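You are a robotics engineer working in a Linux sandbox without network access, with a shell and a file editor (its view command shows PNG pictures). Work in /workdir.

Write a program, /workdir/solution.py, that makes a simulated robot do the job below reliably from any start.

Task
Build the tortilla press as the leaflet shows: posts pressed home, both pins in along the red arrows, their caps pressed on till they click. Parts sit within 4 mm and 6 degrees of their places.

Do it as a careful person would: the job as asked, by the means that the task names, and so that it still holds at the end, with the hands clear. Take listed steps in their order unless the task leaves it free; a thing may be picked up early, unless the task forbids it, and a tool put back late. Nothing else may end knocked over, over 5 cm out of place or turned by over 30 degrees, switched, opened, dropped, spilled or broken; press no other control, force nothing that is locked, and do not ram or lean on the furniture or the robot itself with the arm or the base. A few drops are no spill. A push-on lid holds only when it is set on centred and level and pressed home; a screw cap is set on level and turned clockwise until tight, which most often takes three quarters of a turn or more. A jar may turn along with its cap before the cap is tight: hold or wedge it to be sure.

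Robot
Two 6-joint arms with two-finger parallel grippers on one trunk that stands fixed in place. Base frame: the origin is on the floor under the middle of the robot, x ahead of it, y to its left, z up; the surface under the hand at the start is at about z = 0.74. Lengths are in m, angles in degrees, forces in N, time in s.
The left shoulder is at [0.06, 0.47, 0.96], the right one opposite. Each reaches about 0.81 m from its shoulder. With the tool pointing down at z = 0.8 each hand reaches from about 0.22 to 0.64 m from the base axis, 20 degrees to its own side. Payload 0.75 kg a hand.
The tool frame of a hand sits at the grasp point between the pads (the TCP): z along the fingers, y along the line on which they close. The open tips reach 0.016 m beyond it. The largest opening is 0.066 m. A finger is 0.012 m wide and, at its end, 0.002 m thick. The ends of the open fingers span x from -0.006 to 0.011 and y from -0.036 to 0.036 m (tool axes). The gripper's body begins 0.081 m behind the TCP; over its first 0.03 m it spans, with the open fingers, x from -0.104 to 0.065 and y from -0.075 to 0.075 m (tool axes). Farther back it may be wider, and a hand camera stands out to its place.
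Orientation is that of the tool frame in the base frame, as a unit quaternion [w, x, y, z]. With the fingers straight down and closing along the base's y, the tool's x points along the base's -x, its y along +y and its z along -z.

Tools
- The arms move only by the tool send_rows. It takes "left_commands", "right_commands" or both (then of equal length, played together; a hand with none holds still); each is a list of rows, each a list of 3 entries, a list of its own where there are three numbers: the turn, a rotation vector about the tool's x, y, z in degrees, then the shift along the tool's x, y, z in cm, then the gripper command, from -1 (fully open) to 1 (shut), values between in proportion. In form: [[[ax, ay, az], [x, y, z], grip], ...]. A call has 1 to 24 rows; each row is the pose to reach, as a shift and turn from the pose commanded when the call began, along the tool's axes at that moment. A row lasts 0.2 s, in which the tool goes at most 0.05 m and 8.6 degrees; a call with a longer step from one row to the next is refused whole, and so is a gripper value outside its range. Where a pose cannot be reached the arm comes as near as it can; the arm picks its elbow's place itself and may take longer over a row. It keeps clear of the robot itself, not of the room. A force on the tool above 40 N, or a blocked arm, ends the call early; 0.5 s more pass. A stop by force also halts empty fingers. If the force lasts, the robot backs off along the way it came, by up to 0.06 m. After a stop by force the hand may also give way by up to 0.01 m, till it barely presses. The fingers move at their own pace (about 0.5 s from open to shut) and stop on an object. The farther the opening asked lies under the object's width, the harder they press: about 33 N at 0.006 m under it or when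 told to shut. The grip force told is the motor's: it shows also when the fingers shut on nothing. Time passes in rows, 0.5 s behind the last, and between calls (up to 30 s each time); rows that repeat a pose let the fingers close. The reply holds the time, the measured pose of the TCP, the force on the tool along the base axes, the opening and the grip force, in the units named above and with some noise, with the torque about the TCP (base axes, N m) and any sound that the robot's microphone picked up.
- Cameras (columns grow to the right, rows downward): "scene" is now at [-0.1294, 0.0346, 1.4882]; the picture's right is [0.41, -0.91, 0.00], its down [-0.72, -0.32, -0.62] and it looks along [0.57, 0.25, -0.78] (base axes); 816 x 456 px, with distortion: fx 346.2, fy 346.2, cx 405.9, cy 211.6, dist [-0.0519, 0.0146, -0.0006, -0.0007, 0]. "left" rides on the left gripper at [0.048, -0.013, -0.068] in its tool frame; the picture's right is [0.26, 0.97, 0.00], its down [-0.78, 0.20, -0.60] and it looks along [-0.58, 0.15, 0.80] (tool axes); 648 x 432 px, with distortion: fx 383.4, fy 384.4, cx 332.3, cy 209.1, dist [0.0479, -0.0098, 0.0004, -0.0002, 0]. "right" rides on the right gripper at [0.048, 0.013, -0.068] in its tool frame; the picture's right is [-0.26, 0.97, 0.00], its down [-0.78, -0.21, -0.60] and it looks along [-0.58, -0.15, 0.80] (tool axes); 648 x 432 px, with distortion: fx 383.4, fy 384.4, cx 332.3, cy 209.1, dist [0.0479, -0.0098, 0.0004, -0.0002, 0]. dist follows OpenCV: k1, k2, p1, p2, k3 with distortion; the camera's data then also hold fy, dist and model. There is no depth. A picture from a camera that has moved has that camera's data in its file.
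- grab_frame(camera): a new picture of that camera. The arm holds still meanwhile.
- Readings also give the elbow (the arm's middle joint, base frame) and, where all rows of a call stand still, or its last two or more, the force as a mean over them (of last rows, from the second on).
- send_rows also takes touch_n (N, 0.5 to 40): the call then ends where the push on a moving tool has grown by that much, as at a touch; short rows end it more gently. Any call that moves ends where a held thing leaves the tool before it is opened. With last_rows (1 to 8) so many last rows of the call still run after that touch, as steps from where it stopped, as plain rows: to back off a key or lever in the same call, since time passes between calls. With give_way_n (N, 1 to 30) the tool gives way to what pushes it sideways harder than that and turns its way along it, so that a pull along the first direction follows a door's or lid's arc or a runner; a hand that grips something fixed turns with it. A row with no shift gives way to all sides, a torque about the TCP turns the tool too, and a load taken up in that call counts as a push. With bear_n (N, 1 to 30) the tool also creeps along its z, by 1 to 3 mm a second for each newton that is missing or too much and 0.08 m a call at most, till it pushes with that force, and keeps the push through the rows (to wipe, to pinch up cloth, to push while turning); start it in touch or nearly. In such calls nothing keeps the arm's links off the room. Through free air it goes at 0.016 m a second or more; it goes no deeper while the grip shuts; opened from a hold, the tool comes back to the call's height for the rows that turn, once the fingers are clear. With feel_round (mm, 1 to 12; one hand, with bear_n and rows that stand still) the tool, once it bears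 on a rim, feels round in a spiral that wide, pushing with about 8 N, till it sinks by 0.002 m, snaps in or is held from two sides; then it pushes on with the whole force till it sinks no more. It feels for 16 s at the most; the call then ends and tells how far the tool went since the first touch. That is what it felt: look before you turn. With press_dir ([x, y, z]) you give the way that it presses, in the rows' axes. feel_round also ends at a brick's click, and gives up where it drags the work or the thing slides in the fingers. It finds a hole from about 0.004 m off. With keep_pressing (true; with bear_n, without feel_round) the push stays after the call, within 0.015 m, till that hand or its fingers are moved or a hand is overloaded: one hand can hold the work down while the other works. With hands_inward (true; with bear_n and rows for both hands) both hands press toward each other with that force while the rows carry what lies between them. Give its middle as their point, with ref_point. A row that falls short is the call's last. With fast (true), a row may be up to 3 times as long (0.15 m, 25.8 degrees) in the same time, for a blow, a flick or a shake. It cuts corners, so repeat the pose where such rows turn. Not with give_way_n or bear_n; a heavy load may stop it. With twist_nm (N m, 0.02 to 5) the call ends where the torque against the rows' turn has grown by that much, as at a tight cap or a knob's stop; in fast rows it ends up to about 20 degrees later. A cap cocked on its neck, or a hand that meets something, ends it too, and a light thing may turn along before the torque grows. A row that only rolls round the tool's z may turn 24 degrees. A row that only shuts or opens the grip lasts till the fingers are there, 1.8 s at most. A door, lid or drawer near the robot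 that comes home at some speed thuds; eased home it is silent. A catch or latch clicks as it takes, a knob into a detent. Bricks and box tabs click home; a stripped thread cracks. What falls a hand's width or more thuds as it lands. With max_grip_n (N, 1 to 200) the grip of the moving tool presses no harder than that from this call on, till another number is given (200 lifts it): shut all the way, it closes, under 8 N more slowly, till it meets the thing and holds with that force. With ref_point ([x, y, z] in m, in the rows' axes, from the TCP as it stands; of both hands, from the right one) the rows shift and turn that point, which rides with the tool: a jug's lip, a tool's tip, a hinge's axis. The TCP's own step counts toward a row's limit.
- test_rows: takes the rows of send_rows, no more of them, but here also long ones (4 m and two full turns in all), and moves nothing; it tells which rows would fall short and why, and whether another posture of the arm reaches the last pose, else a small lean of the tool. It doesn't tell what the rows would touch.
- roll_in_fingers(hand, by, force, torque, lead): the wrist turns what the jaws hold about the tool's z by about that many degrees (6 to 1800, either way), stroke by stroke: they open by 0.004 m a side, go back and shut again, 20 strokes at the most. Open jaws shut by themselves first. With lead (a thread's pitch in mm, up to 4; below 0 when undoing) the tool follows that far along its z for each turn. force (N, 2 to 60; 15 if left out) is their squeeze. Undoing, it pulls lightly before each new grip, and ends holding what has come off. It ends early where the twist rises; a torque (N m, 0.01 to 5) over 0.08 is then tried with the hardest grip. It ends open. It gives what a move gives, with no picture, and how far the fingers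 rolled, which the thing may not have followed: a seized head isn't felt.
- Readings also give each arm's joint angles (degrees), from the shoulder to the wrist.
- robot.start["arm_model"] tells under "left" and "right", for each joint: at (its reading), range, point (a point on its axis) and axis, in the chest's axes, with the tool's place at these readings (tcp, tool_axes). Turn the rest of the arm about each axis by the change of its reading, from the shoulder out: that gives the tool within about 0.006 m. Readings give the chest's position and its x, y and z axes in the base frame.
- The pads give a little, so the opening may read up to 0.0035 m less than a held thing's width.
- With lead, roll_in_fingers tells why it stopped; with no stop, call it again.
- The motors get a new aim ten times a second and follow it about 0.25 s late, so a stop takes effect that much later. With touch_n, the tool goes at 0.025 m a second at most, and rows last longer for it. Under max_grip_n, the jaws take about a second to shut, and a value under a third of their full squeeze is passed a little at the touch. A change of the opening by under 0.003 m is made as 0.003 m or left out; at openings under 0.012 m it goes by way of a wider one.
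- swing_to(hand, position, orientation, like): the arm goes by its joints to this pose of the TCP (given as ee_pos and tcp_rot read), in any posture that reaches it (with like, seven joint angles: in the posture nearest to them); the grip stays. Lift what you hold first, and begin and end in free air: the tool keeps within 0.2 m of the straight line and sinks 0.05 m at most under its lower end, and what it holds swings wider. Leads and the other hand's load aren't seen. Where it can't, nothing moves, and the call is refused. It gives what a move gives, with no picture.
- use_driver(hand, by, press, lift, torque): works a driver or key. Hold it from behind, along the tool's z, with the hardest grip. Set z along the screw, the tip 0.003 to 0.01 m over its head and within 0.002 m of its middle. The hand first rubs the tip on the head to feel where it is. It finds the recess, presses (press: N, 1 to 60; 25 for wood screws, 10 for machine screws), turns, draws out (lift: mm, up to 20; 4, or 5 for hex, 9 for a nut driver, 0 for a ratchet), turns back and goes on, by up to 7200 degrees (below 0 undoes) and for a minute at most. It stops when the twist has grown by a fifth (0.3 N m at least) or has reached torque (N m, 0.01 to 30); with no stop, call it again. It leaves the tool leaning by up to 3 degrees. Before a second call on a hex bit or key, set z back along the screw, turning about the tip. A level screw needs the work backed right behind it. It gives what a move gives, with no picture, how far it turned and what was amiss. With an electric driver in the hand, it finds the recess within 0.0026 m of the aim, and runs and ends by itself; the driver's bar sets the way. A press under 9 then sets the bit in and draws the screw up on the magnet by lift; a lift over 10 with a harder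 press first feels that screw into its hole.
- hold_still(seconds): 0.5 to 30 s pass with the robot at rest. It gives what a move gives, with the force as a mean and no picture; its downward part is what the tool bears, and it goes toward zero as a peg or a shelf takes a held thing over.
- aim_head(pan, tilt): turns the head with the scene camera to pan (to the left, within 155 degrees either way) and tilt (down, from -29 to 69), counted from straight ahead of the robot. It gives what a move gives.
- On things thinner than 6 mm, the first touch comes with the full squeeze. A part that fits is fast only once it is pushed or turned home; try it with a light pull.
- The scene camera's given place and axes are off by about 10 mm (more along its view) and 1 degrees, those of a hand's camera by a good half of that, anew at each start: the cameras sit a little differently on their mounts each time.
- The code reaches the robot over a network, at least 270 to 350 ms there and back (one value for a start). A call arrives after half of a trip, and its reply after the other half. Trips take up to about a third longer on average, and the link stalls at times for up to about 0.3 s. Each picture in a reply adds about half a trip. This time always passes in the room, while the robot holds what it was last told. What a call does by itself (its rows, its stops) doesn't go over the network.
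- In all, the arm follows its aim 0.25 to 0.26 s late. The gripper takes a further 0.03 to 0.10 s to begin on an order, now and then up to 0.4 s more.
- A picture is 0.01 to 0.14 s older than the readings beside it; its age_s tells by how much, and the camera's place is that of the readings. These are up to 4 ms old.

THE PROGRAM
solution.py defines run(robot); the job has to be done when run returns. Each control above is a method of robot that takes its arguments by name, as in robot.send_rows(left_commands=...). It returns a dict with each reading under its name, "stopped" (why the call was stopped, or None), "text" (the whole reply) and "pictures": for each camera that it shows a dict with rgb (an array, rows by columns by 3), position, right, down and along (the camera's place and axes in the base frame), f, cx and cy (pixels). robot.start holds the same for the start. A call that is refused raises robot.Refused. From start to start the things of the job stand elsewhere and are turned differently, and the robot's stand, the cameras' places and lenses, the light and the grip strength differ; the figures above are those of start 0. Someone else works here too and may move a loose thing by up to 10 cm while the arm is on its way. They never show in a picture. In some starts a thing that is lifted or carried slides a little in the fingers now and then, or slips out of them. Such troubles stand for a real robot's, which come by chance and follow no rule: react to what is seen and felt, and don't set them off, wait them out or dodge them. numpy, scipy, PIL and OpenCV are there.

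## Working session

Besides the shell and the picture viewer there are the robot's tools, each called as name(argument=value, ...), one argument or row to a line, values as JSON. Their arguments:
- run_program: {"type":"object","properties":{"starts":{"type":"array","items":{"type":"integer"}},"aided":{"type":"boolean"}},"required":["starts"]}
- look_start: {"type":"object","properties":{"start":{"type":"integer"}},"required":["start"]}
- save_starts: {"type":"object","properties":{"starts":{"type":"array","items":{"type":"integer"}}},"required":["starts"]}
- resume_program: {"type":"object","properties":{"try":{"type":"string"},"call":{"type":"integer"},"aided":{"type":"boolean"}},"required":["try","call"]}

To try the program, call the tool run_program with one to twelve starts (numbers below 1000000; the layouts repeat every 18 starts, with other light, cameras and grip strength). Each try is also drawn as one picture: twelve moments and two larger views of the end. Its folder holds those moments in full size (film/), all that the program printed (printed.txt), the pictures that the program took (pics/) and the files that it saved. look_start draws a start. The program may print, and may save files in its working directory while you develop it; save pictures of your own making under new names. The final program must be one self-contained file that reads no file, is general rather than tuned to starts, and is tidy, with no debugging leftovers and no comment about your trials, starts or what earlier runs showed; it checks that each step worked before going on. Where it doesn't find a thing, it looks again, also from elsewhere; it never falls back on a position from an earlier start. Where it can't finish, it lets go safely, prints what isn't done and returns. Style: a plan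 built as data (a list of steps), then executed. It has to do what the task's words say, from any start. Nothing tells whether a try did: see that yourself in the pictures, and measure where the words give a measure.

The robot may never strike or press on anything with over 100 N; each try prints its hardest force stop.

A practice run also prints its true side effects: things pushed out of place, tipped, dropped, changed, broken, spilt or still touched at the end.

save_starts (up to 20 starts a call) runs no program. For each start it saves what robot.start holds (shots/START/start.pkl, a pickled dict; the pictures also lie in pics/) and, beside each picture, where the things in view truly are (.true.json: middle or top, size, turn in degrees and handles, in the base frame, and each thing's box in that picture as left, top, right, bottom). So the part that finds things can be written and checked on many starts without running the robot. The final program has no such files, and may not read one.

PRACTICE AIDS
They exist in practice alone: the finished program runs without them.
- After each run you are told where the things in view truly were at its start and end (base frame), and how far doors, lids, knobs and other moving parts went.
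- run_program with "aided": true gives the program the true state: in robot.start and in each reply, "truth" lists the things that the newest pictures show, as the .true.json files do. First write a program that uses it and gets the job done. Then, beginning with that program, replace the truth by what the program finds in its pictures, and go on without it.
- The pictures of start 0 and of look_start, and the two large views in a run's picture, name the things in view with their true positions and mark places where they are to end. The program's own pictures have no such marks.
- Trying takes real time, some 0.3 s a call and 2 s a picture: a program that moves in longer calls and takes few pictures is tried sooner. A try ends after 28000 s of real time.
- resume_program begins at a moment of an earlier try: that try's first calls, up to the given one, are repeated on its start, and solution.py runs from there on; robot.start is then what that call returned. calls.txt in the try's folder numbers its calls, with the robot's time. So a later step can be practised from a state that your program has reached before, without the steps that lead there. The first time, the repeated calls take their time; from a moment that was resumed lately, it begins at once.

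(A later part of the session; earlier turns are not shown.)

View /workdir/pics/m0.png

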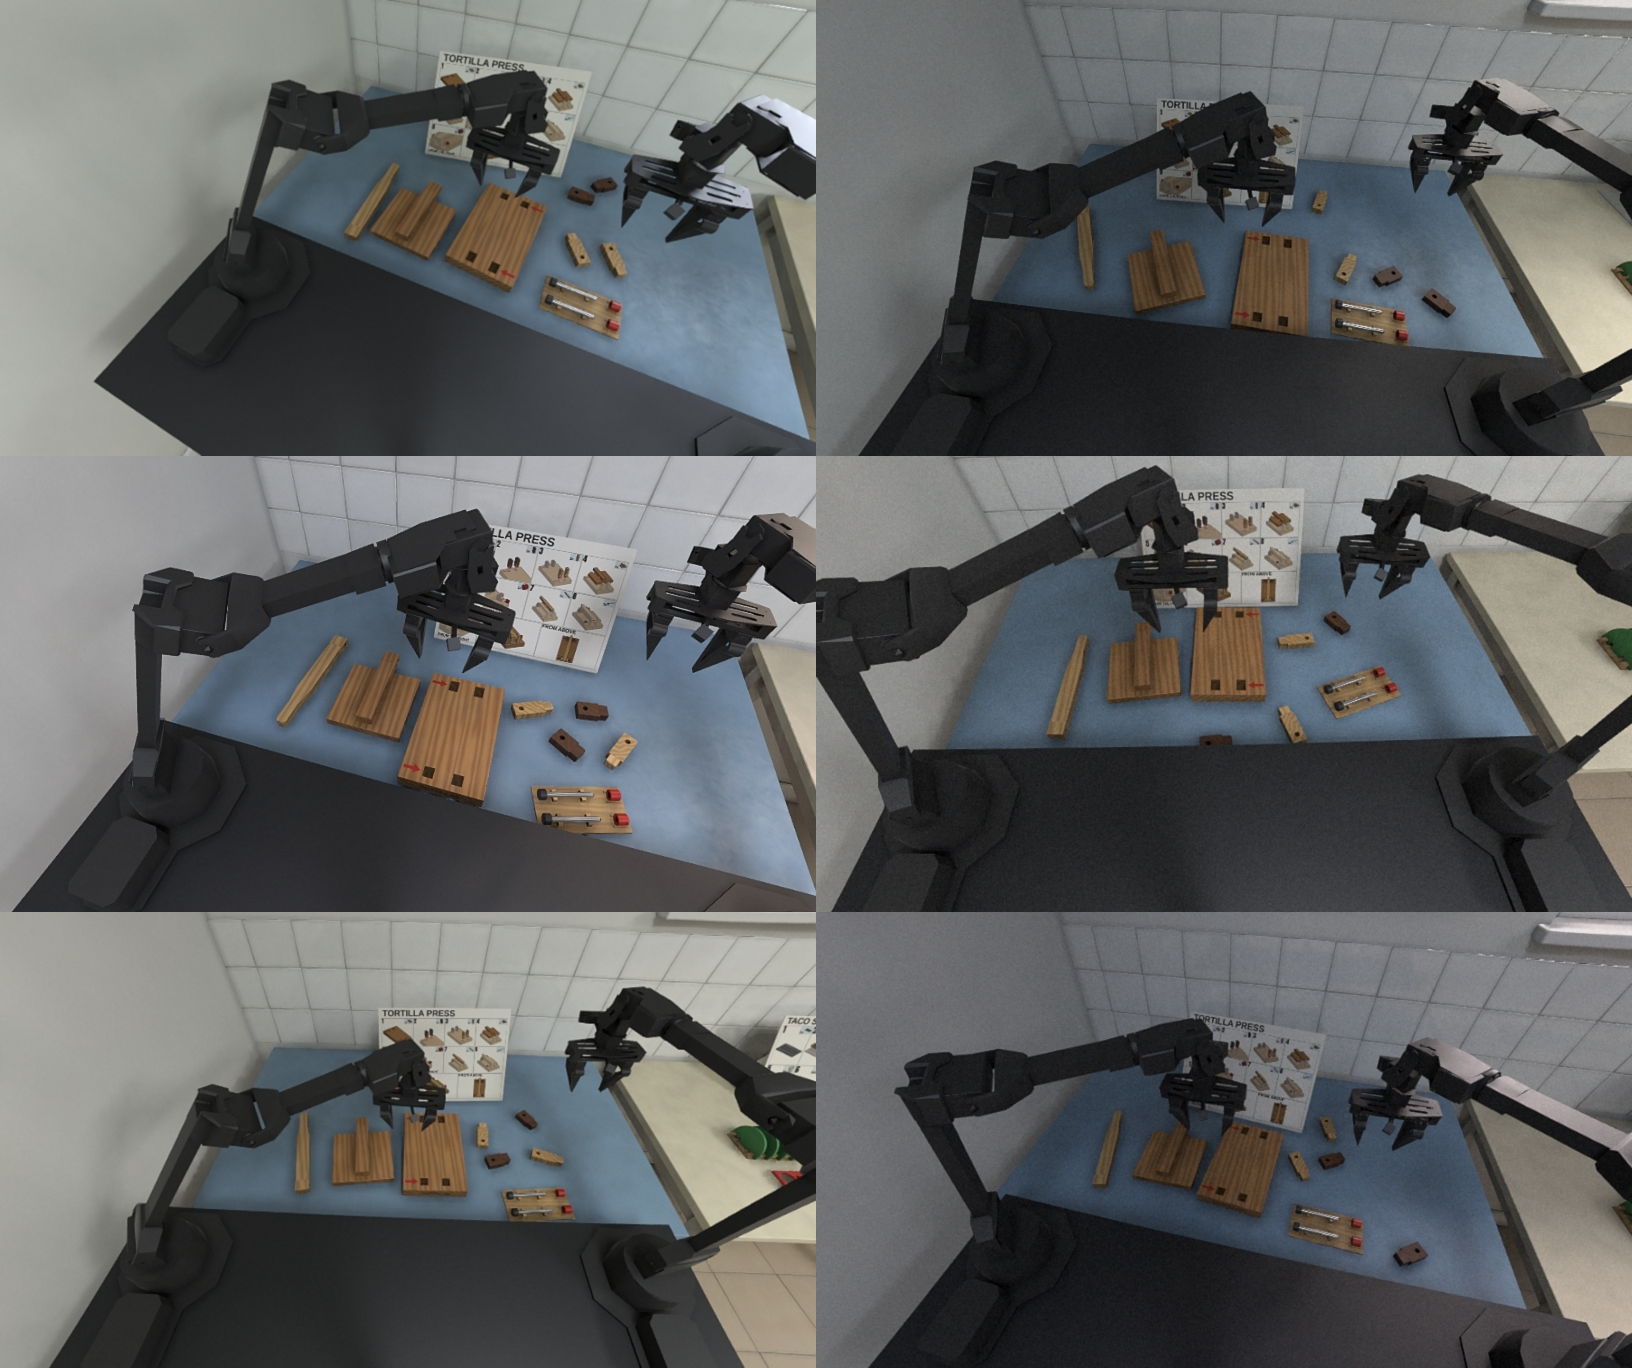

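View /workdir/pics/m1.png

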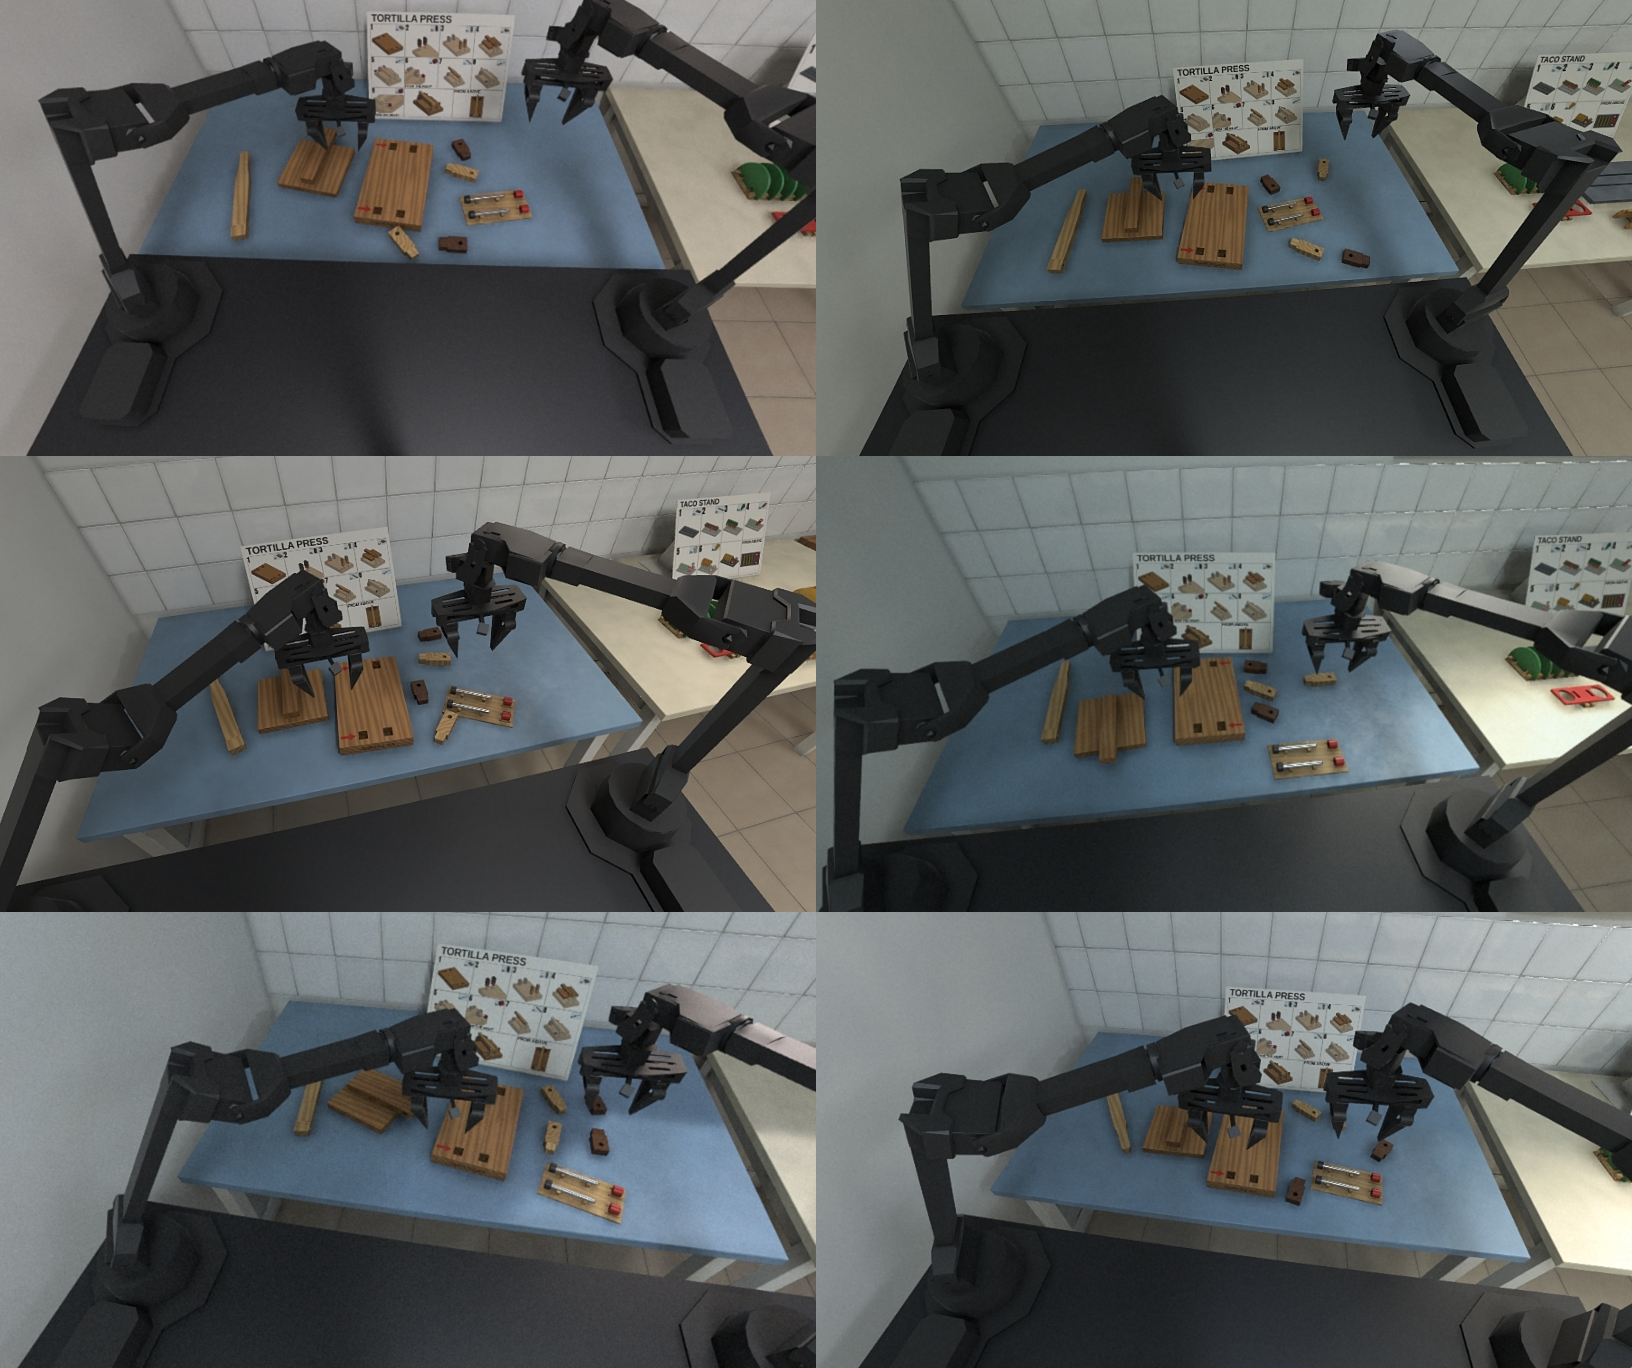

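View /workdir/pics/m2.png

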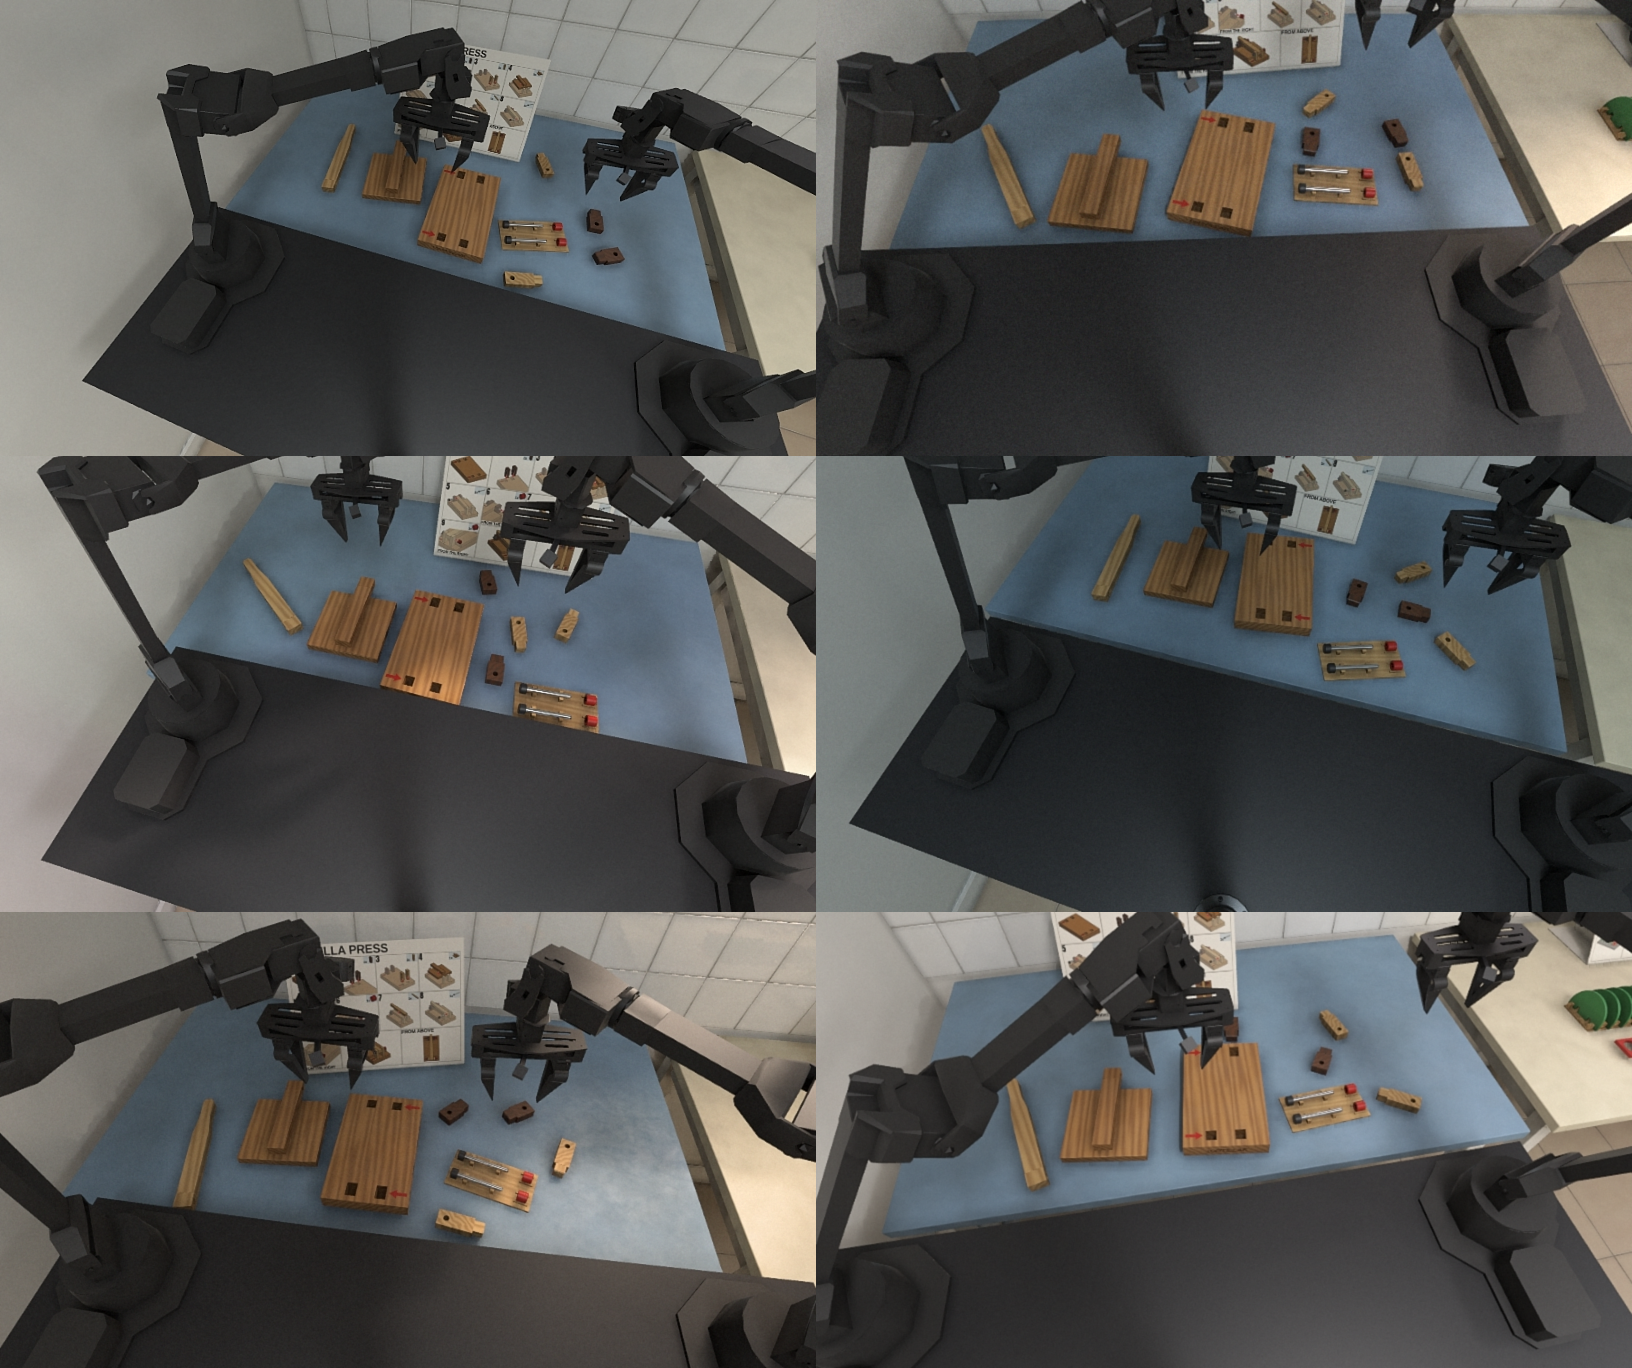

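```bash
cd /workdir; mkdir -p dev; cat > solution.py <<'EOF'
import numpy as np
from scipy.spatial.transform import Rotation as Rot
def quat(R):
    q=Rot.from_matrix(R).as_quat(); return [float(q[3]),float(q[0]),float(q[1]),float(q[2])]
DOWN=np.diag([-1.,1,-1])
def Rz(a): return Rot.from_euler('z',a,degrees=True).as_matrix()
def Ry(a): return Rot.from_euler('y',a,degrees=True).as_matrix()
def Rx(a): return Rot.from_euler('x',a,degrees=True).as_matrix()
def run(robot):
    def sw(h,p,R):
        try:
            r=robot.swing_to(hand=h,position=[float(x) for x in p],orientation=quat(R))
            print(r['text']); 
        except robot.Refused as e:
            print('refused',e)
    sw('right',[0.35,-0.35,1.0],DOWN)
    for y,z in [(-0.02,0.95),(0.09,0.97),(-0.10,0.97),(0.09,0.87),(-0.10,0.87)]:
        sw('left',[0.56 if y!=-0.02 else 0.48,y,z],Rz(-10)@Ry(-30)@DOWN)
        r=robot.grab_frame(camera='left')
        print(r['text'], r.keys())
    sw('left',[0.35,0.3,1.0],DOWN)
    r=robot.grab_frame(camera='scene')
    r=robot.send_rows(left_commands=[[[0,0,0],[0,0,1],-1]])
    print(r['text'], r.keys(), r['pictures'].keys())
    r=robot.test_rows(left_commands=[[[0,0,0],[0,0,1],-1],[[0,0,0],[-60,0,1],-1]])
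    print(r)
    print(dir(robot))
EOF
```

```text
(no output)
```

run_program(
  starts=[3],
  aided=true,
)

```text
start 3: the program ran to its end; ended at 13 s after 15 calls; force stops 0; side effects: none; picture: runs/002_start3/film.png
truly, at the start (base frame, m): tortilla press base middle [0.464, -0.011, 0.757], turned 88.0 degrees; press plate middle [0.442, 0.198, 0.761], turned -84.0 degrees; lever middle [0.384, 0.368, 0.751], turned -91.0 degrees; steel pin middle [0.36, -0.283, 0.757], turned 19.0 degrees; steel pin middle [0.315, -0.299, 0.757], turned 19.0 degrees; short post middle [0.217, 0.022, 0.75], turned -86.0 degrees; short post middle [0.559, -0.307, 0.75], turned -148.0 degrees; tall post middle [0.259, -0.142, 0.75], turned 18.0 degrees; tall post middle [0.498, -0.185, 0.75], turned 96.0 degrees; red cap middle [0.391, -0.372, 0.756], turned 19.0 degrees; red cap middle [0.345, -0.388, 0.756], turned 19.0 degrees; pin rest middle [0.346, -0.315, 0.748], turned -71.0 degrees; leaflet middle [0.732, -0.001, 0.873], turned -90.0 degrees
truly, at the end (base frame, m): tortilla press base middle [0.464, -0.011, 0.757], turned 88.0 degrees; press plate middle [0.442, 0.198, 0.761], turned -84.0 degrees; lever middle [0.384, 0.368, 0.751], turned -91.0 degrees; steel pin middle [0.36, -0.283, 0.757], turned 19.0 degrees; steel pin middle [0.315, -0.299, 0.757], turned 19.0 degrees; short post middle [0.217, 0.022, 0.75], turned -86.0 degrees; short post middle [0.559, -0.307, 0.75], turned -148.0 degrees; tall post middle [0.259, -0.142, 0.75], turned 18.0 degrees; tall post middle [0.498, -0.185, 0.75], turned 96.0 degrees; red cap middle [0.391, -0.372, 0.756], turned 19.0 degrees; red cap middle [0.345, -0.388, 0.756], turned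 19.0 degrees; pin rest middle [0.346, -0.315, 0.748], turned -71.0 degrees
ed': None, 'text': 'left hand would fall short: row 2 (row 2: the arm is stretched; short by 0.351 m and 0.0 degrees; no clear posture reaches the last pose from here)', 'left hand would fall short': 'row 2 (row 2: the arm is stretched; short by 0.351 m and 0.0 degrees; no clear posture reaches the last pose from here)', 'truth': [{'name': 'tortilla press base', 'centre': [0.464, -0.011, 0.757], 'size': [0.17, 0.276, 0.034], 'yaw': 88.0, 'tilt': 0, 'foot_top_z': [0.74, 0.774]}, {'name': 'press plate', 'centre': [0.442, 0.198, 0.761], 'size': [0.17, 0.212, 0.042], 'yaw': -84.0, 'tilt': 0, 'foot_top_z': [0.74, 0.782]}, {'name': 'lever', 'centre': [0.384, 0.368, 0.751], 'size': [0.036, 0.285, 0.022], 'yaw': -91.0, 'tilt': 0, 'foot_top_z': [0.74, 0.762]}, {'name': 'steel pin', 'centre': [0.36, -0.283, 0.757], 'size': [0.022, 0.022, 0.108], 'yaw': 19.0, 'tilt': 90, 'foot_top_z': [0.745, 0.769]}, {'name': 'steel pin', 'centre': [0.315, -0.299, 0.757], 'size': [0.022, 0.022, 0.108], 'yaw': 19.0, 'tilt': 90, 'foot_top_z': [0.745, 0.769]}, {'name': 'short post', 'centre': [0.217, 0.022, 0.75], 'size': [0.02, 0.036, 0.068], 'yaw': -86.0, 'tilt': 90, 'foot_top_z': [0.74, 0.76]}, {'name': 'short post', 'centre': [0.559, -0.307, 0.75], 'size': [0.02, 0.036, 0.068], 'yaw': -148.0, 'tilt': 90, 'foot_top_z': [0.74, 0.76]}, {'name': 'tall post', 'centre': [0.259, -0.142, 0.75], 'size': [0.02, 0.032, 0.09], 'yaw': 18.0, 'tilt': 90, 'foot_top_z': [0.74, 0.76]}, {'name': 'tall post', 'centre': [0.498, -0.185, 0.75], 'size': [0.02, 0.032, 0.09], 'yaw': 96.0, 'tilt': 90, 'foot_top_z': [0.74, 0.76]}, {'name': 'red cap', 'centre': [0.391, -0.372, 0.756], 'size': [0.022, 0.022, 0.02], 'yaw': 19.0, 'tilt': 90, 'foot_top_z':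 [0.744, 0.768]}, {'name': 'red cap', 'centre': [0.345, -0.388, 0.756], 'size': [0.022, 0.022, 0.02], 'yaw': 19.0, 'tilt': 90, 'foot_top_z': [0.744, 0.768]}, {'name': 'pin rest', 'centre': [0.346, -0.315, 0.748], 'size': [0.176, 0.092, 0.016], 'yaw': -71.0, 'tilt': 0, 'foot_top_z': [0.74, 0.756]}], 'pictures': {}}
['Refused', '__class__', '__delattr__', '__dict__', '__dir__', '__doc__', '__eq__', '__firstlineno__', '__format__', '__ge__', '__getattr__', '__getattribute__', '__getstate__', '__gt__', '__hash__', '__init__', '__init_subclass__', '__le__', '__lt__', '__module__', '__ne__', '__new__', '__reduce__', '__reduce_ex__', '__repr__', '__setattr__', '__sizeof__', '__static_attributes__', '__str__', '__subclasshook__', '__weakref__', '_answer', '_n', 'start']
```

```bash
cd /workdir; ls -R runs/002_start3; cat runs/002_start3/calls.txt | cut -c1-300; cut -c1-250 runs/002_start3/printed.txt | head -60; grep -n "dict_keys" runs/002_start3/printed.txt | tail -2; cat runs/002_start3/pics/*left.json | head -c 600; python3 -c "
import cv2,glob,numpy as np
fs=sorted(glob.glob('runs/002_start3/pics/*left.png')); print(fs)
ims=[cv2.rotate(cv2.imread(f),cv2.ROTATE_180) for f in fs]
print(len(ims))
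cv2.imwrite('pics/a.png',np.vstack([np.hstack(ims[i*2:i*2+2]) for i in range(3)]))
"
```

```text
runs/002_start3:
calls.txt
film
film.png
pics
printed.txt
solution.py

runs/002_start3/film:
00_0s.png
01_0s.png
02_5s.png
03_5s.png
04_5s.png
05_11s.png
06_11s.png
07_11s.png
08_11s.png
09_11s.png
10_13s.png
11_13s.png

runs/002_start3/pics:
000_left.json
000_left.png
000_right.json
000_right.png
000_scene.json
000_scene.png
003_left.json
003_left.png
005_left.json
005_left.png
008_left.json
008_left.png
010_left.json
010_left.png
012_left.json
012_left.png
015_scene.json
015_scene.png
1 1.4 s swing_to
2 3.0 s swing_to
3 3.3 s grab_frame
4 4.8 s swing_to
5 5.2 s grab_frame
6 6.0 s grab_frame
7 7.5 s swing_to
8 7.8 s grab_frame
9 8.6 s grab_frame
10 10.8 s swing_to
11 11.1 s grab_frame
12 12.3 s send_rows
13 12.6 s test_rows
time: 1.4
left_ee_pos: [0.2817, 0.0677, 1.0634]
left_tcp_rot: [-0.004, 0.001, 1.0, 0.005]
left_ft_force: [-2.0, 3.1, -2.8]
left_ft_torque: [-0.06, -0.04, 0.03]
left_opening: 0.066
left_finger_force: 0.1
left_joint angles: [61.1, 21.5, 0.0, 59.6, 0.1, 99.6, 61.0]
left_elbow: [0.14, 0.3249, 1.217]
right_ee_pos: [0.3509, -0.3484, 0.9922]
right_tcp_rot: [-0.01, 0.0, 1.0, -0.005]
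right_ft_force: [5.3, 2.5, 2.4]
right_ft_torque: [-0.04, 0.09, -0.02]
right_opening: 0.066
right_finger_force: 0.1
right_joint angles: [22.7, -5.8, 0.0, 109.8, 0.0, 77.4, 22.6]
right_elbow: [0.087, -0.459, 1.2639]
chest position: [-0.0001, 0.0, 0.9601]
chest axes: [[1.0, 0.0, 0.0], [0.0, 1.0, 0.0], [0.0, 0.0, 1.0]]
head pan, tilt: [0.0, 53.9]
time: 3.0
left_ee_pos: [0.4755, -0.0176, 0.9394]
left_tcp_rot: [0.244, 0.084, 0.966, -0.015]
left_ft_force: [-8.3, 11.2, -1.6]
left_ft_torque: [0.05, 0.13, 0.07]
left_opening: 0.066
left_finger_force: 0.1
left_joint angles: [55.8, 52.0, 0.0, 34.6, -21.2, 74.4, 48.1]
left_elbow: [0.2139, 0.2441, 1.0981]
right_ee_pos: [0.3502, -0.3496, 0.9922]
right_tcp_rot: [-0.012, -0.001, 1.0, -0.006]
right_ft_force: [3.0, 0.9, -0.7]
right_ft_torque: [0.0, -0.14, -0.02]
right_opening: 0.066
right_finger_force: 0.0
right_joint angles: [22.6, -5.9, 0.0, 109.9, 0.0, 77.6, 22.5]
right_elbow: [0.0861, -0.4588, 1.265]
chest position: [-0.0001, 0.0, 0.9601]
chest axes: [[1.0, 0.0, 0.0], [0.0, 1.0, 0.0], [0.0, 0.0, 1.0]]
head pan, tilt: [0.0, 53.9]
taken dict_keys(['stopped', 'text', 'taken', 'truth', 'pictures'])
time: 4.8
left_ee_pos: [0.5592, 0.0897, 0.9371]
left_tcp_rot: [0.235, 0.087, 0.968, -0.006]
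left_ft_force: [11.2, -9.4, 0.7]
left_ft_torque: [0.09, 0.1, 0.03]
left_opening: 0.066
left_finger_force: 0.1
left_joint angles: [42.1, 44.2, 0.0, 49.3, -17.0, 64.9, 36.2]
left_elbow: [0.2469, 0.3011, 1.134]
right_ee_pos: [0.3501, -0.3498, 0.9923]
right_tcp_rot: [-0.012, -0.001, 1.0, -0.006]
right_ft_force: [2.2, 2.1, -1.2]
right_ft_torque: [-0.01, -0.1, 0.02]
right_opening: 0.066
right_finger_force: 0.1
right_joint angles: [22.6, -5.9, 0.0, 109.9, 0.0, 77.6, 22.5]
right_elbow: [0.0861, -0.4588, 1.265]
chest position: [-0.0001, 0.0, 0.9601]
chest axes: [[1.0, 0.0, 0.0], [0.0, 1.0, 0.0], [0.0, 0.0, 1.0]]
87:taken dict_keys(['stopped', 'text', 'taken', 'truth', 'pictures'])
128:head pan, tilt: [0.0, 53.9] dict_keys(['stopped', 'text', 'time', 'left_ee_pos', 'left_tcp_rot', 'left_ft_force', 'left_ft_torque', 'left_opening', 'left_finger_force', 'left_joint angles', 'left_elbow', 'right_ee_pos', 'right_tcp_rot', 'right_ft_force', 'right_ft_torque', 'right_opening', 'right_finger_force', 'right_joint angles', 'right_elbow', "left joints allow a turn about the tool's z of", 'chest position', 'chest axes', 'head pan, tilt', 'truth', 'pictures']) dict_keys([])
{"position": [0.2347, 0.0545, 1.1324], "right": [-0.2537, 0.9673, 0.0112], "down": [0.7799, 0.1977, 0.5938], "along": [0.5722, 0.1594, -0.8045], "f": 383.4, "cx": 332.3, "cy": 209.1, "fy": 384.4, "dist": [0.0479, -0.0098, 0.0004, -0.0002, 0], "model": "radial", "age_s": 0.031}{"position": [0.4012, -0.0183, 0.9775], "right": [-0.0544, 0.9923, -0.1113], "down": [0.4235, 0.1238, 0.8973], "along": [0.9042, 0.0017, -0.427], "f": 383.4, "cx": 332.3, "cy": 209.1, "fy": 384.4, "dist": [0.0479, -0.0098, 0.0004, -0.0002, 0], "model": "radial", "age_s": 0.051}{"position": [0.4842, 0.0893, 0.9763], "right['runs/002_start3/pics/000_left.png',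 'runs/002_start3/pics/003_left.png', 'runs/002_start3/pics/005_left.png', 'runs/002_start3/pics/008_left.png', 'runs/002_start3/pics/010_left.png', 'runs/002_start3/pics/012_left.png']
6
```

View /workdir/pics/a.png

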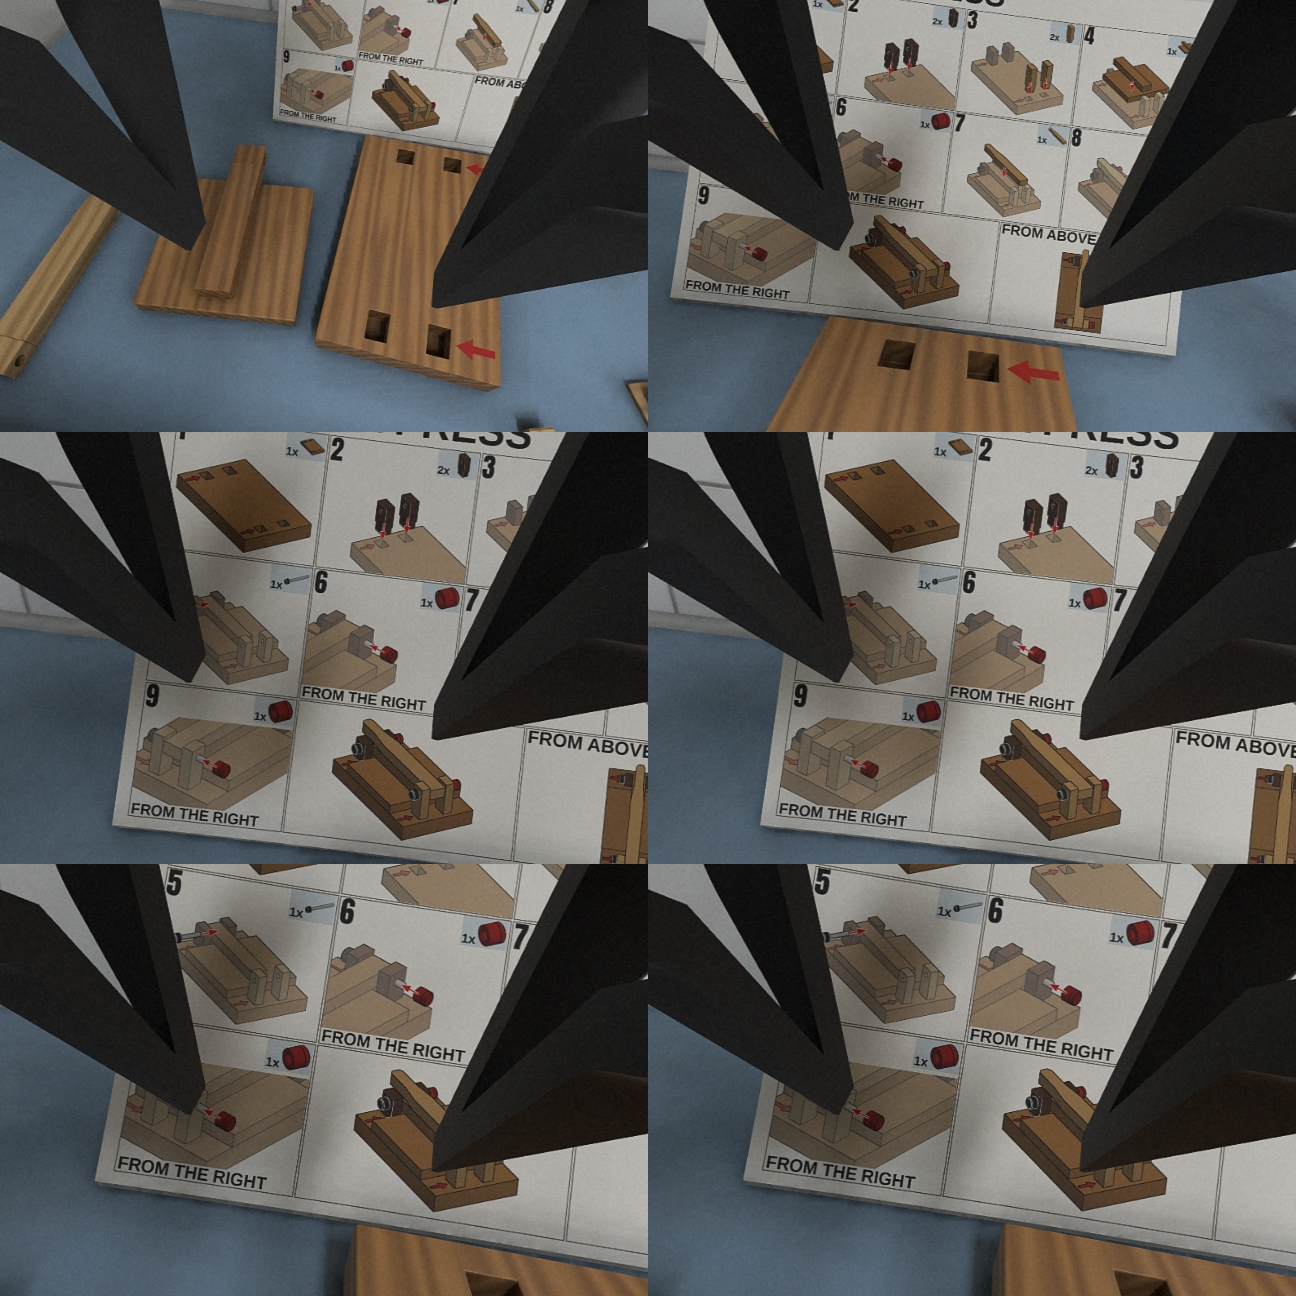

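```bash
cd /workdir; cat > dev/kin.py <<'EOF'
import numpy as np
from scipy.spatial.transform import Rotation as Rot
def Rx(a):
    c,s=np.cos(np.radians(a)),np.sin(np.radians(a)); return np.array([[1,0,0],[0,c,-s],[0,s,c]])
def Ry(a):
    c,s=np.cos(np.radians(a)),np.sin(np.radians(a)); return np.array([[c,0,s],[0,1,0],[-s,0,c]])
def Rz(a):
    c,s=np.cos(np.radians(a)),np.sin(np.radians(a)); return np.array([[c,-s,0],[s,c,0],[0,0,1]])
def pose(R=np.eye(3),p=(0,0,0)):
    T=np.eye(4);T[:3,:3]=R;T[:3,3]=p;return T
def quat(R):
    q=Rot.from_matrix(R).as_quat(); return [float(q[3]),float(q[0]),float(q[1]),float(q[2])]
def unquat(q): return Rot.from_quat([q[1],q[2],q[3],q[0]]).as_matrix()
def rv(R): return np.degrees(Rot.from_matrix(R).as_rotvec())
def unrv(v): return Rot.from_rotvec(np.radians(v)).as_matrix()
inv=np.linalg.inv
DOWN=np.diag([-1.,1,-1])
SG={'left':-1,'right':1}
W2T=np.array([[0,0,1],[0,1,0],[-1,0,0.]])
LU=np.hypot(.3,.06);AU=np.degrees(np.arctan2(.3,.06));LF=.3;LH=.1998
def fk(h,q):
    s=SG[h];S=np.array([.06,-s*.47,.96])
    A=Rz(s*q[0]);E=S+A@Ry(q[1]-AU)@[LU,0,0];F=A@Ry(q[1]+q[2]-90);W=E+F[:,0]*LF
    H=F@Rx(s*q[3])@Ry(q[4])@Rx(s*q[5])
    return pose(H@W2T,W+H[:,0]*LH)
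def ik(h,T,flip=False):
    s=SG[h];S=np.array([.06,-s*.47,.96])
    W=T[:3,3]-T[:3,2]*LH-S;r=np.hypot(W[0],W[1]);d=np.linalg.norm(W)
    if d>LU+LF-1e-4: return None
    az=np.degrees(np.arctan2(W[1],W[0]));el=np.degrees(np.arctan2(W[2],r))
    a=np.degrees(np.arccos((LU**2+d*d-LF**2)/(2*LU*d)));b=np.degrees(np.arccos((LF**2+d*d-LU**2)/(2*LF*d)))
    q1=AU-el-a;q2=90-(el-b)-q1
    M=(Rz(az)@Ry(q1+q2-90)).T@T[:3,:3]@W2T.T
    g=-1 if flip else 1
    q4=g*np.degrees(np.arccos(np.clip(M[0,0],-1,1)))
    q3=np.degrees(np.arctan2(g*M[1,0],-g*M[2,0]));q5=np.degrees(np.arctan2(g*M[0,1],g*M[0,2]))
    return np.array([s*az,q1,q2,s*q3,q4,s*q5])
def q6(r,h): return np.array(r[h+'_joint angles'])[[0,1,3,4,5,6]]
def meas(r,h): return pose(unquat(r[h+'_tcp_rot']),r[h+'_ee_pos'])
EOF
cat > dev/rec.py <<'EOF'
import pickle
class Rec:
    def __init__(s,robot):
        s.r=robot;s.log=[];s.start=robot.start;s.Refused=robot.Refused;s.last=robot.start;s.tag=None
        s.log.append(('start',{},s.strip(robot.start),None))
    def strip(s,r):
        d={k:v for k,v in r.items() if k!='pictures'}
        d['pictures']={c:{k:v for k,v in p.items() if k!='rgb'} for c,p in r.get('pictures',{}).items()}
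        return d
    def __getattr__(s,n):
        def f(**k):
            r=getattr(s.r,n)(**k);s.log.append((n,k,s.strip(r),s.tag))
            if 'left_ee_pos' in r: s.last=r
            return r
        return f
    def save(s): pickle.dump(s.log,open('log.pkl','wb'))
EOF
cat > dev/e1.py <<'EOF'
def run(robot):
    robot=Rec(robot)
    try: go(robot)
    finally: robot.save()
def go(robot):
    cmd={}
    def sw(h,T,like=None):
        try:
            r=robot.swing_to(hand=h,position=T[:3,3].tolist(),orientation=quat(T[:3,:3])); cmd[h]=T
            return r
        except robot.Refused as e:
            print('refused',e)
    def mv(h,Ts,g=-1,**k):
        rows=[]
        for T in Ts:
            D=inv(cmd[h])@T; rows.append([rv(D[:3,:3]).tolist(),(D[:3,3]*100).tolist(),g])
        robot.tag=Ts[-1]
        r=robot.send_rows(**{h+'_commands':rows},**k);cmd[h]=Ts[-1];robot.tag=None
        return r
    h='right'
    sw('left',pose(DOWN,[0.3,0.3,1.0]))
    T0=pose(Rz(90)@Ry(-30)@DOWN,[0.4,-0.05,0.92])
    sw(h,T0); q0=ik(h,T0)
    mv(h,[T0])
    for j in range(6):
        for d in [3,2.5,2,1.5,1,0.5,0,-0.5,-1,-3,0]:
            q=q0.copy();q[j]+=d
            r=mv(h,[fk(h,q)])
            print(j,d,np.round(q6(r,h)-q0,2),r[h+'_ft_force'],r[h+'_ft_torque'],r['time'])
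    for i in range(4):
        r=robot.hold_still(seconds=2); print(np.round(q6(r,h)-q0,2),r[h+'_ft_force'],r[h+'_ft_torque'],r['time'])
    print(r['text'])
EOF
cat dev/kin.py dev/rec.py dev/e1.py > solution.py
python3 - <<'EOF'
import sys,pickle;sys.path.insert(0,'dev')
from kin import *
for s in range(6):
    d=pickle.load(open(f'shots/{s}/start.pkl','rb'))
    for h in SG:
        q=np.array(d['arm_model'][h]['at'])[[0,1,3,4,5,6]];T=fk(h,q);M=meas(d,h)
        print(np.round((T[:3,3]-M[:3,3])*1000,1),np.round((T[:3,3]-d['arm_model'][h]['tcp']-[0,0,.96])*1000,1),np.round(rv(T[:3,:3].T@M[:3,:3]),2),np.round(ik(h,M)-q,2))
EOF
```

```text
[ 0.1 -0.3 -0.2] [ 0.2 -0.3 -0.2] [ 0.02 -0.07 -0.07] [ 0.01 -0.12  0.16 -0.05 -0.09  0.08]
[ 0.5  0.4 -0.3] [ 0.3  0.3 -0.2] [ 0.06 -0.02  0.03] [ 0.04 -0.09  0.06 -0.05  0.06  0.07]
[ 0.2 -0.3 -0.2] [ 0.1 -0.3 -0.3] [0.03 0.03 0.  ] [-0.02 -0.12  0.17  0.04 -0.06 -0.01]
[ 0.3  0.2 -0. ] [ 0.4  0.2 -0.1] [-0.02 -0.09 -0.02] [-0.01 -0.12  0.15 -0.   -0.11 -0.03]
[ 0.3 -0.4 -0.3] [ 0.2 -0.4 -0.3] [-0.03  0.03 -0.08] [-0.   -0.08  0.07  0.02  0.05  0.08]
[0.4 0.2 0.1] [ 0.3  0.3 -0.1] [-0.08  0.    0.  ] [-0.03 -0.12  0.17  0.07 -0.09 -0.02]
[ 0.1 -0.3 -0.2] [ 0.2 -0.4 -0.2] [-0.    0.02 -0.03] [-0.01 -0.06  0.05  0.02  0.02  0.02]
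[ 0.3  0.3 -0.2] [ 0.3  0.2 -0.2] [ 0.05 -0.1   0.01] [ 0.03 -0.13  0.14 -0.09 -0.08  0.06]
[ 0.1 -0.3 -0.4] [ 0.1 -0.3 -0.4] [ 0.   -0.12 -0.  ] [ 0.02 -0.17  0.24 -0.1  -0.14  0.02]
[ 0.3  0.1 -0.2] [ 0.4  0.  -0. ] [ 0.04 -0.13  0.03] [ 0.03 -0.14  0.13 -0.06 -0.11  0.06]
[ 0.2 -0.3 -0. ] [ 0.3 -0.3 -0.1] [ 0.02 -0.03 -0.02] [-0.   -0.1   0.14 -0.01 -0.07  0.01]
[ 0.   0.4 -0.1] [ 0.2  0.3 -0.1] [0.02 0.02 0.03] [-0.04 -0.04  0.03  0.    0.03 -0.01]
```

run_program(
  starts=[2],
)

```text
start 2: the program ran to its end; ended at 86 s after 73 calls; force stops 0; side effects: none; picture: runs/003_start2/film.png
truly, at the start (base frame, m): tortilla press base middle [0.358, 0.042, 0.757], turned -91.0 degrees; press plate middle [0.419, 0.237, 0.761], turned -91.0 degrees; lever middle [0.42, 0.402, 0.751], turned 84.0 degrees; steel pin middle [0.282, -0.194, 0.757], turned 15.0 degrees; steel pin middle [0.235, -0.206, 0.757], turned 15.0 degrees; short post middle [0.399, -0.195, 0.75], turned -126.0 degrees; short post middle [0.504, -0.246, 0.75], turned -83.0 degrees; tall post middle [0.412, -0.303, 0.75], turned 149.0 degrees; tall post middle [0.472, -0.114, 0.75], turned -67.0 degrees; red cap middle [0.306, -0.285, 0.756], turned 15.0 degrees; red cap middle [0.259, -0.297, 0.756], turned 15.0 degrees; pin rest middle [0.266, -0.225, 0.748], turned -75.0 degrees
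truly, at the end (base frame, m): tortilla press base middle [0.358, 0.042, 0.757], turned -91.0 degrees; press plate middle [0.419, 0.237, 0.761], turned -91.0 degrees; lever middle [0.42, 0.402, 0.751], turned 84.0 degrees; steel pin middle [0.282, -0.194, 0.757], turned 15.0 degrees; steel pin middle [0.235, -0.206, 0.757], turned 15.0 degrees; short post middle [0.399, -0.195, 0.75], turned -126.0 degrees; short post middle [0.504, -0.246, 0.75], turned -83.0 degrees; tall post middle [0.412, -0.303, 0.75], turned 149.0 degrees; tall post middle [0.472, -0.114, 0.75], turned -67.0 degrees; red cap middle [0.306, -0.285, 0.756], turned 15.0 degrees; red cap middle [0.259, -0.297, 0.756], turned 15.0 degrees; pin rest middle [0.266, -0.225, 0.748], turned -75.0 degrees; leaflet middle [0.733, -0.055, 0.873], turned -91.0 degrees
 [ 0.03  1.04  0.1  -0.37  0.21 -0.03] [0.1, -0.4, 1.9] [-0.03, 0.13, 0.02] 58.8
4 -0.5 [ 0.03  1.04  0.2  -0.17 -0.49 -0.03] [2.1, 1.0, 1.2] [-0.13, 0.07, 0.07] 59.9
4 -1 [ 0.03  1.04  0.2  -0.37 -0.59 -0.03] [-1.9, -2.3, -0.2] [-0.05, 0.1, 0.0] 60.9
4 -3 [ 0.03  1.04  0.2  -0.47 -2.79  0.07] [2.1, 2.2, 0.5] [-0.03, 0.15, 0.06] 61.9
4 0 [ 0.03  1.04  0.3  -0.47 -0.29  0.07] [1.3, 0.8, -0.1] [0.08, -0.09, -0.02] 63.0
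5 3 [ 0.03  1.04  0.3  -0.47 -0.09  2.87] [1.8, 1.3, 0.1] [0.03, -0.09, -0.06] 64.0
5 2.5 [ 0.03  1.04  0.4  -0.27 -0.09  2.37] [1.5, 1.9, 0.8] [0.0, 0.13, 0.01] 65.0
5 2 [ 0.03  1.04  0.4  -0.27 -0.19  2.37] [1.7, 1.5, 0.7] [0.0, 0.14, 0.03] 66.1
5 1.5 [ 0.03  1.04  0.4  -0.27 -0.19  1.97] [1.5, 1.5, 1.0] [0.02, 0.11, 0.03] 67.1
5 1 [ 0.03  1.04  0.4  -0.27 -0.19  1.17] [-1.5, -0.8, -0.5] [0.02, 0.0, -0.04] 68.2
5 0.5 [ 0.03  1.04  0.4  -0.27 -0.19  0.67] [1.4, 1.5, 1.1] [-0.01, 0.13, 0.03] 69.2
5 0 [ 0.03  1.04  0.4  -0.27 -0.19  0.17] [1.6, 1.3, 0.7] [-0.03, 0.1, 0.02] 70.2
5 -0.5 [ 0.03  1.04  0.4  -0.47 -0.19 -0.03] [-2.3, -2.5, -0.7] [0.08, -0.02, -0.09] 71.2
5 -1 [ 0.03  1.04  0.4  -0.57 -0.19 -0.53] [-0.7, -1.6, 0.1] [-0.03, -0.02, 0.05] 72.3
5 -3 [ 0.03  1.04  0.4  -0.27 -0.09 -2.63] [-1.1, -2.3, -0.3] [0.04, 0.0, -0.03] 73.4
5 0 [ 0.03  1.04  0.4  -0.27  0.01 -0.13] [-3.0, -3.2, -0.9] [0.1, -0.1, -0.06] 74.4
[ 0.03  1.04  0.3  -0.27  0.01 -0.03] [-2.0, -2.2, -0.8] [0.07, -0.1, -0.02] 77.2
[ 0.03  1.14  0.2  -0.27  0.01 -0.03] [-1.6, -1.4, -1.3] [0.07, -0.11, -0.04] 80.0
[ 0.03  1.14  0.2  -0.27  0.11 -0.03] [-2.1, -2.1, -0.7] [0.07, -0.05, -0.05] 82.9
[ 0.03  1.14  0.1  -0.27  0.11  0.07] [-1.0, -1.6, -0.2] [0.04, -0.03, -0.03] 85.8
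time: 85.8
left_ee_pos: [0.2995, 0.3006, 0.9947]
left_tcp_rot: [-0.006, -0.002, 1.0, 0.005]
left_ft_force: [0.8, 0.3, 0.3]
left_mean force: [0.64, -0.45, -0.06]
left_ft_torque: [-0.05, -0.06, 0.01]
left_opening: 0.0661
left_finger_force: 0.1
left_joint angles: [35.3, -10.2, 0.0, 114.0, -0.1, 77.2, 35.4]
left_elbow: [0.064, 0.4669, 1.2659]
right_ee_pos: [0.3985, -0.0516, 0.9087]
right_tcp_rot: [0.172, -0.683, 0.686, 0.182]
right_ft_force: [-1.0, -1.6, -0.2]
right_mean force: [-1.32, -1.18, -0.22]
right_ft_torque: [0.04, -0.03, -0.03]
right_opening: 0.0661
right_finger_force: 0.0
right_joint angles: [43.3, 27.6, 0.0, 84.9, 27.8, 50.8, -61.2]
right_elbow: [0.1989, -0.3389, 1.198]
chest position: [0.0001, -0.0, 0.96]
chest axes: [[1.0, 0.0, 0.0], [0.0, 1.0, 0.0], [0.0, 0.0, 1.0]]
head pan, tilt: [16.8, 48.8]
```

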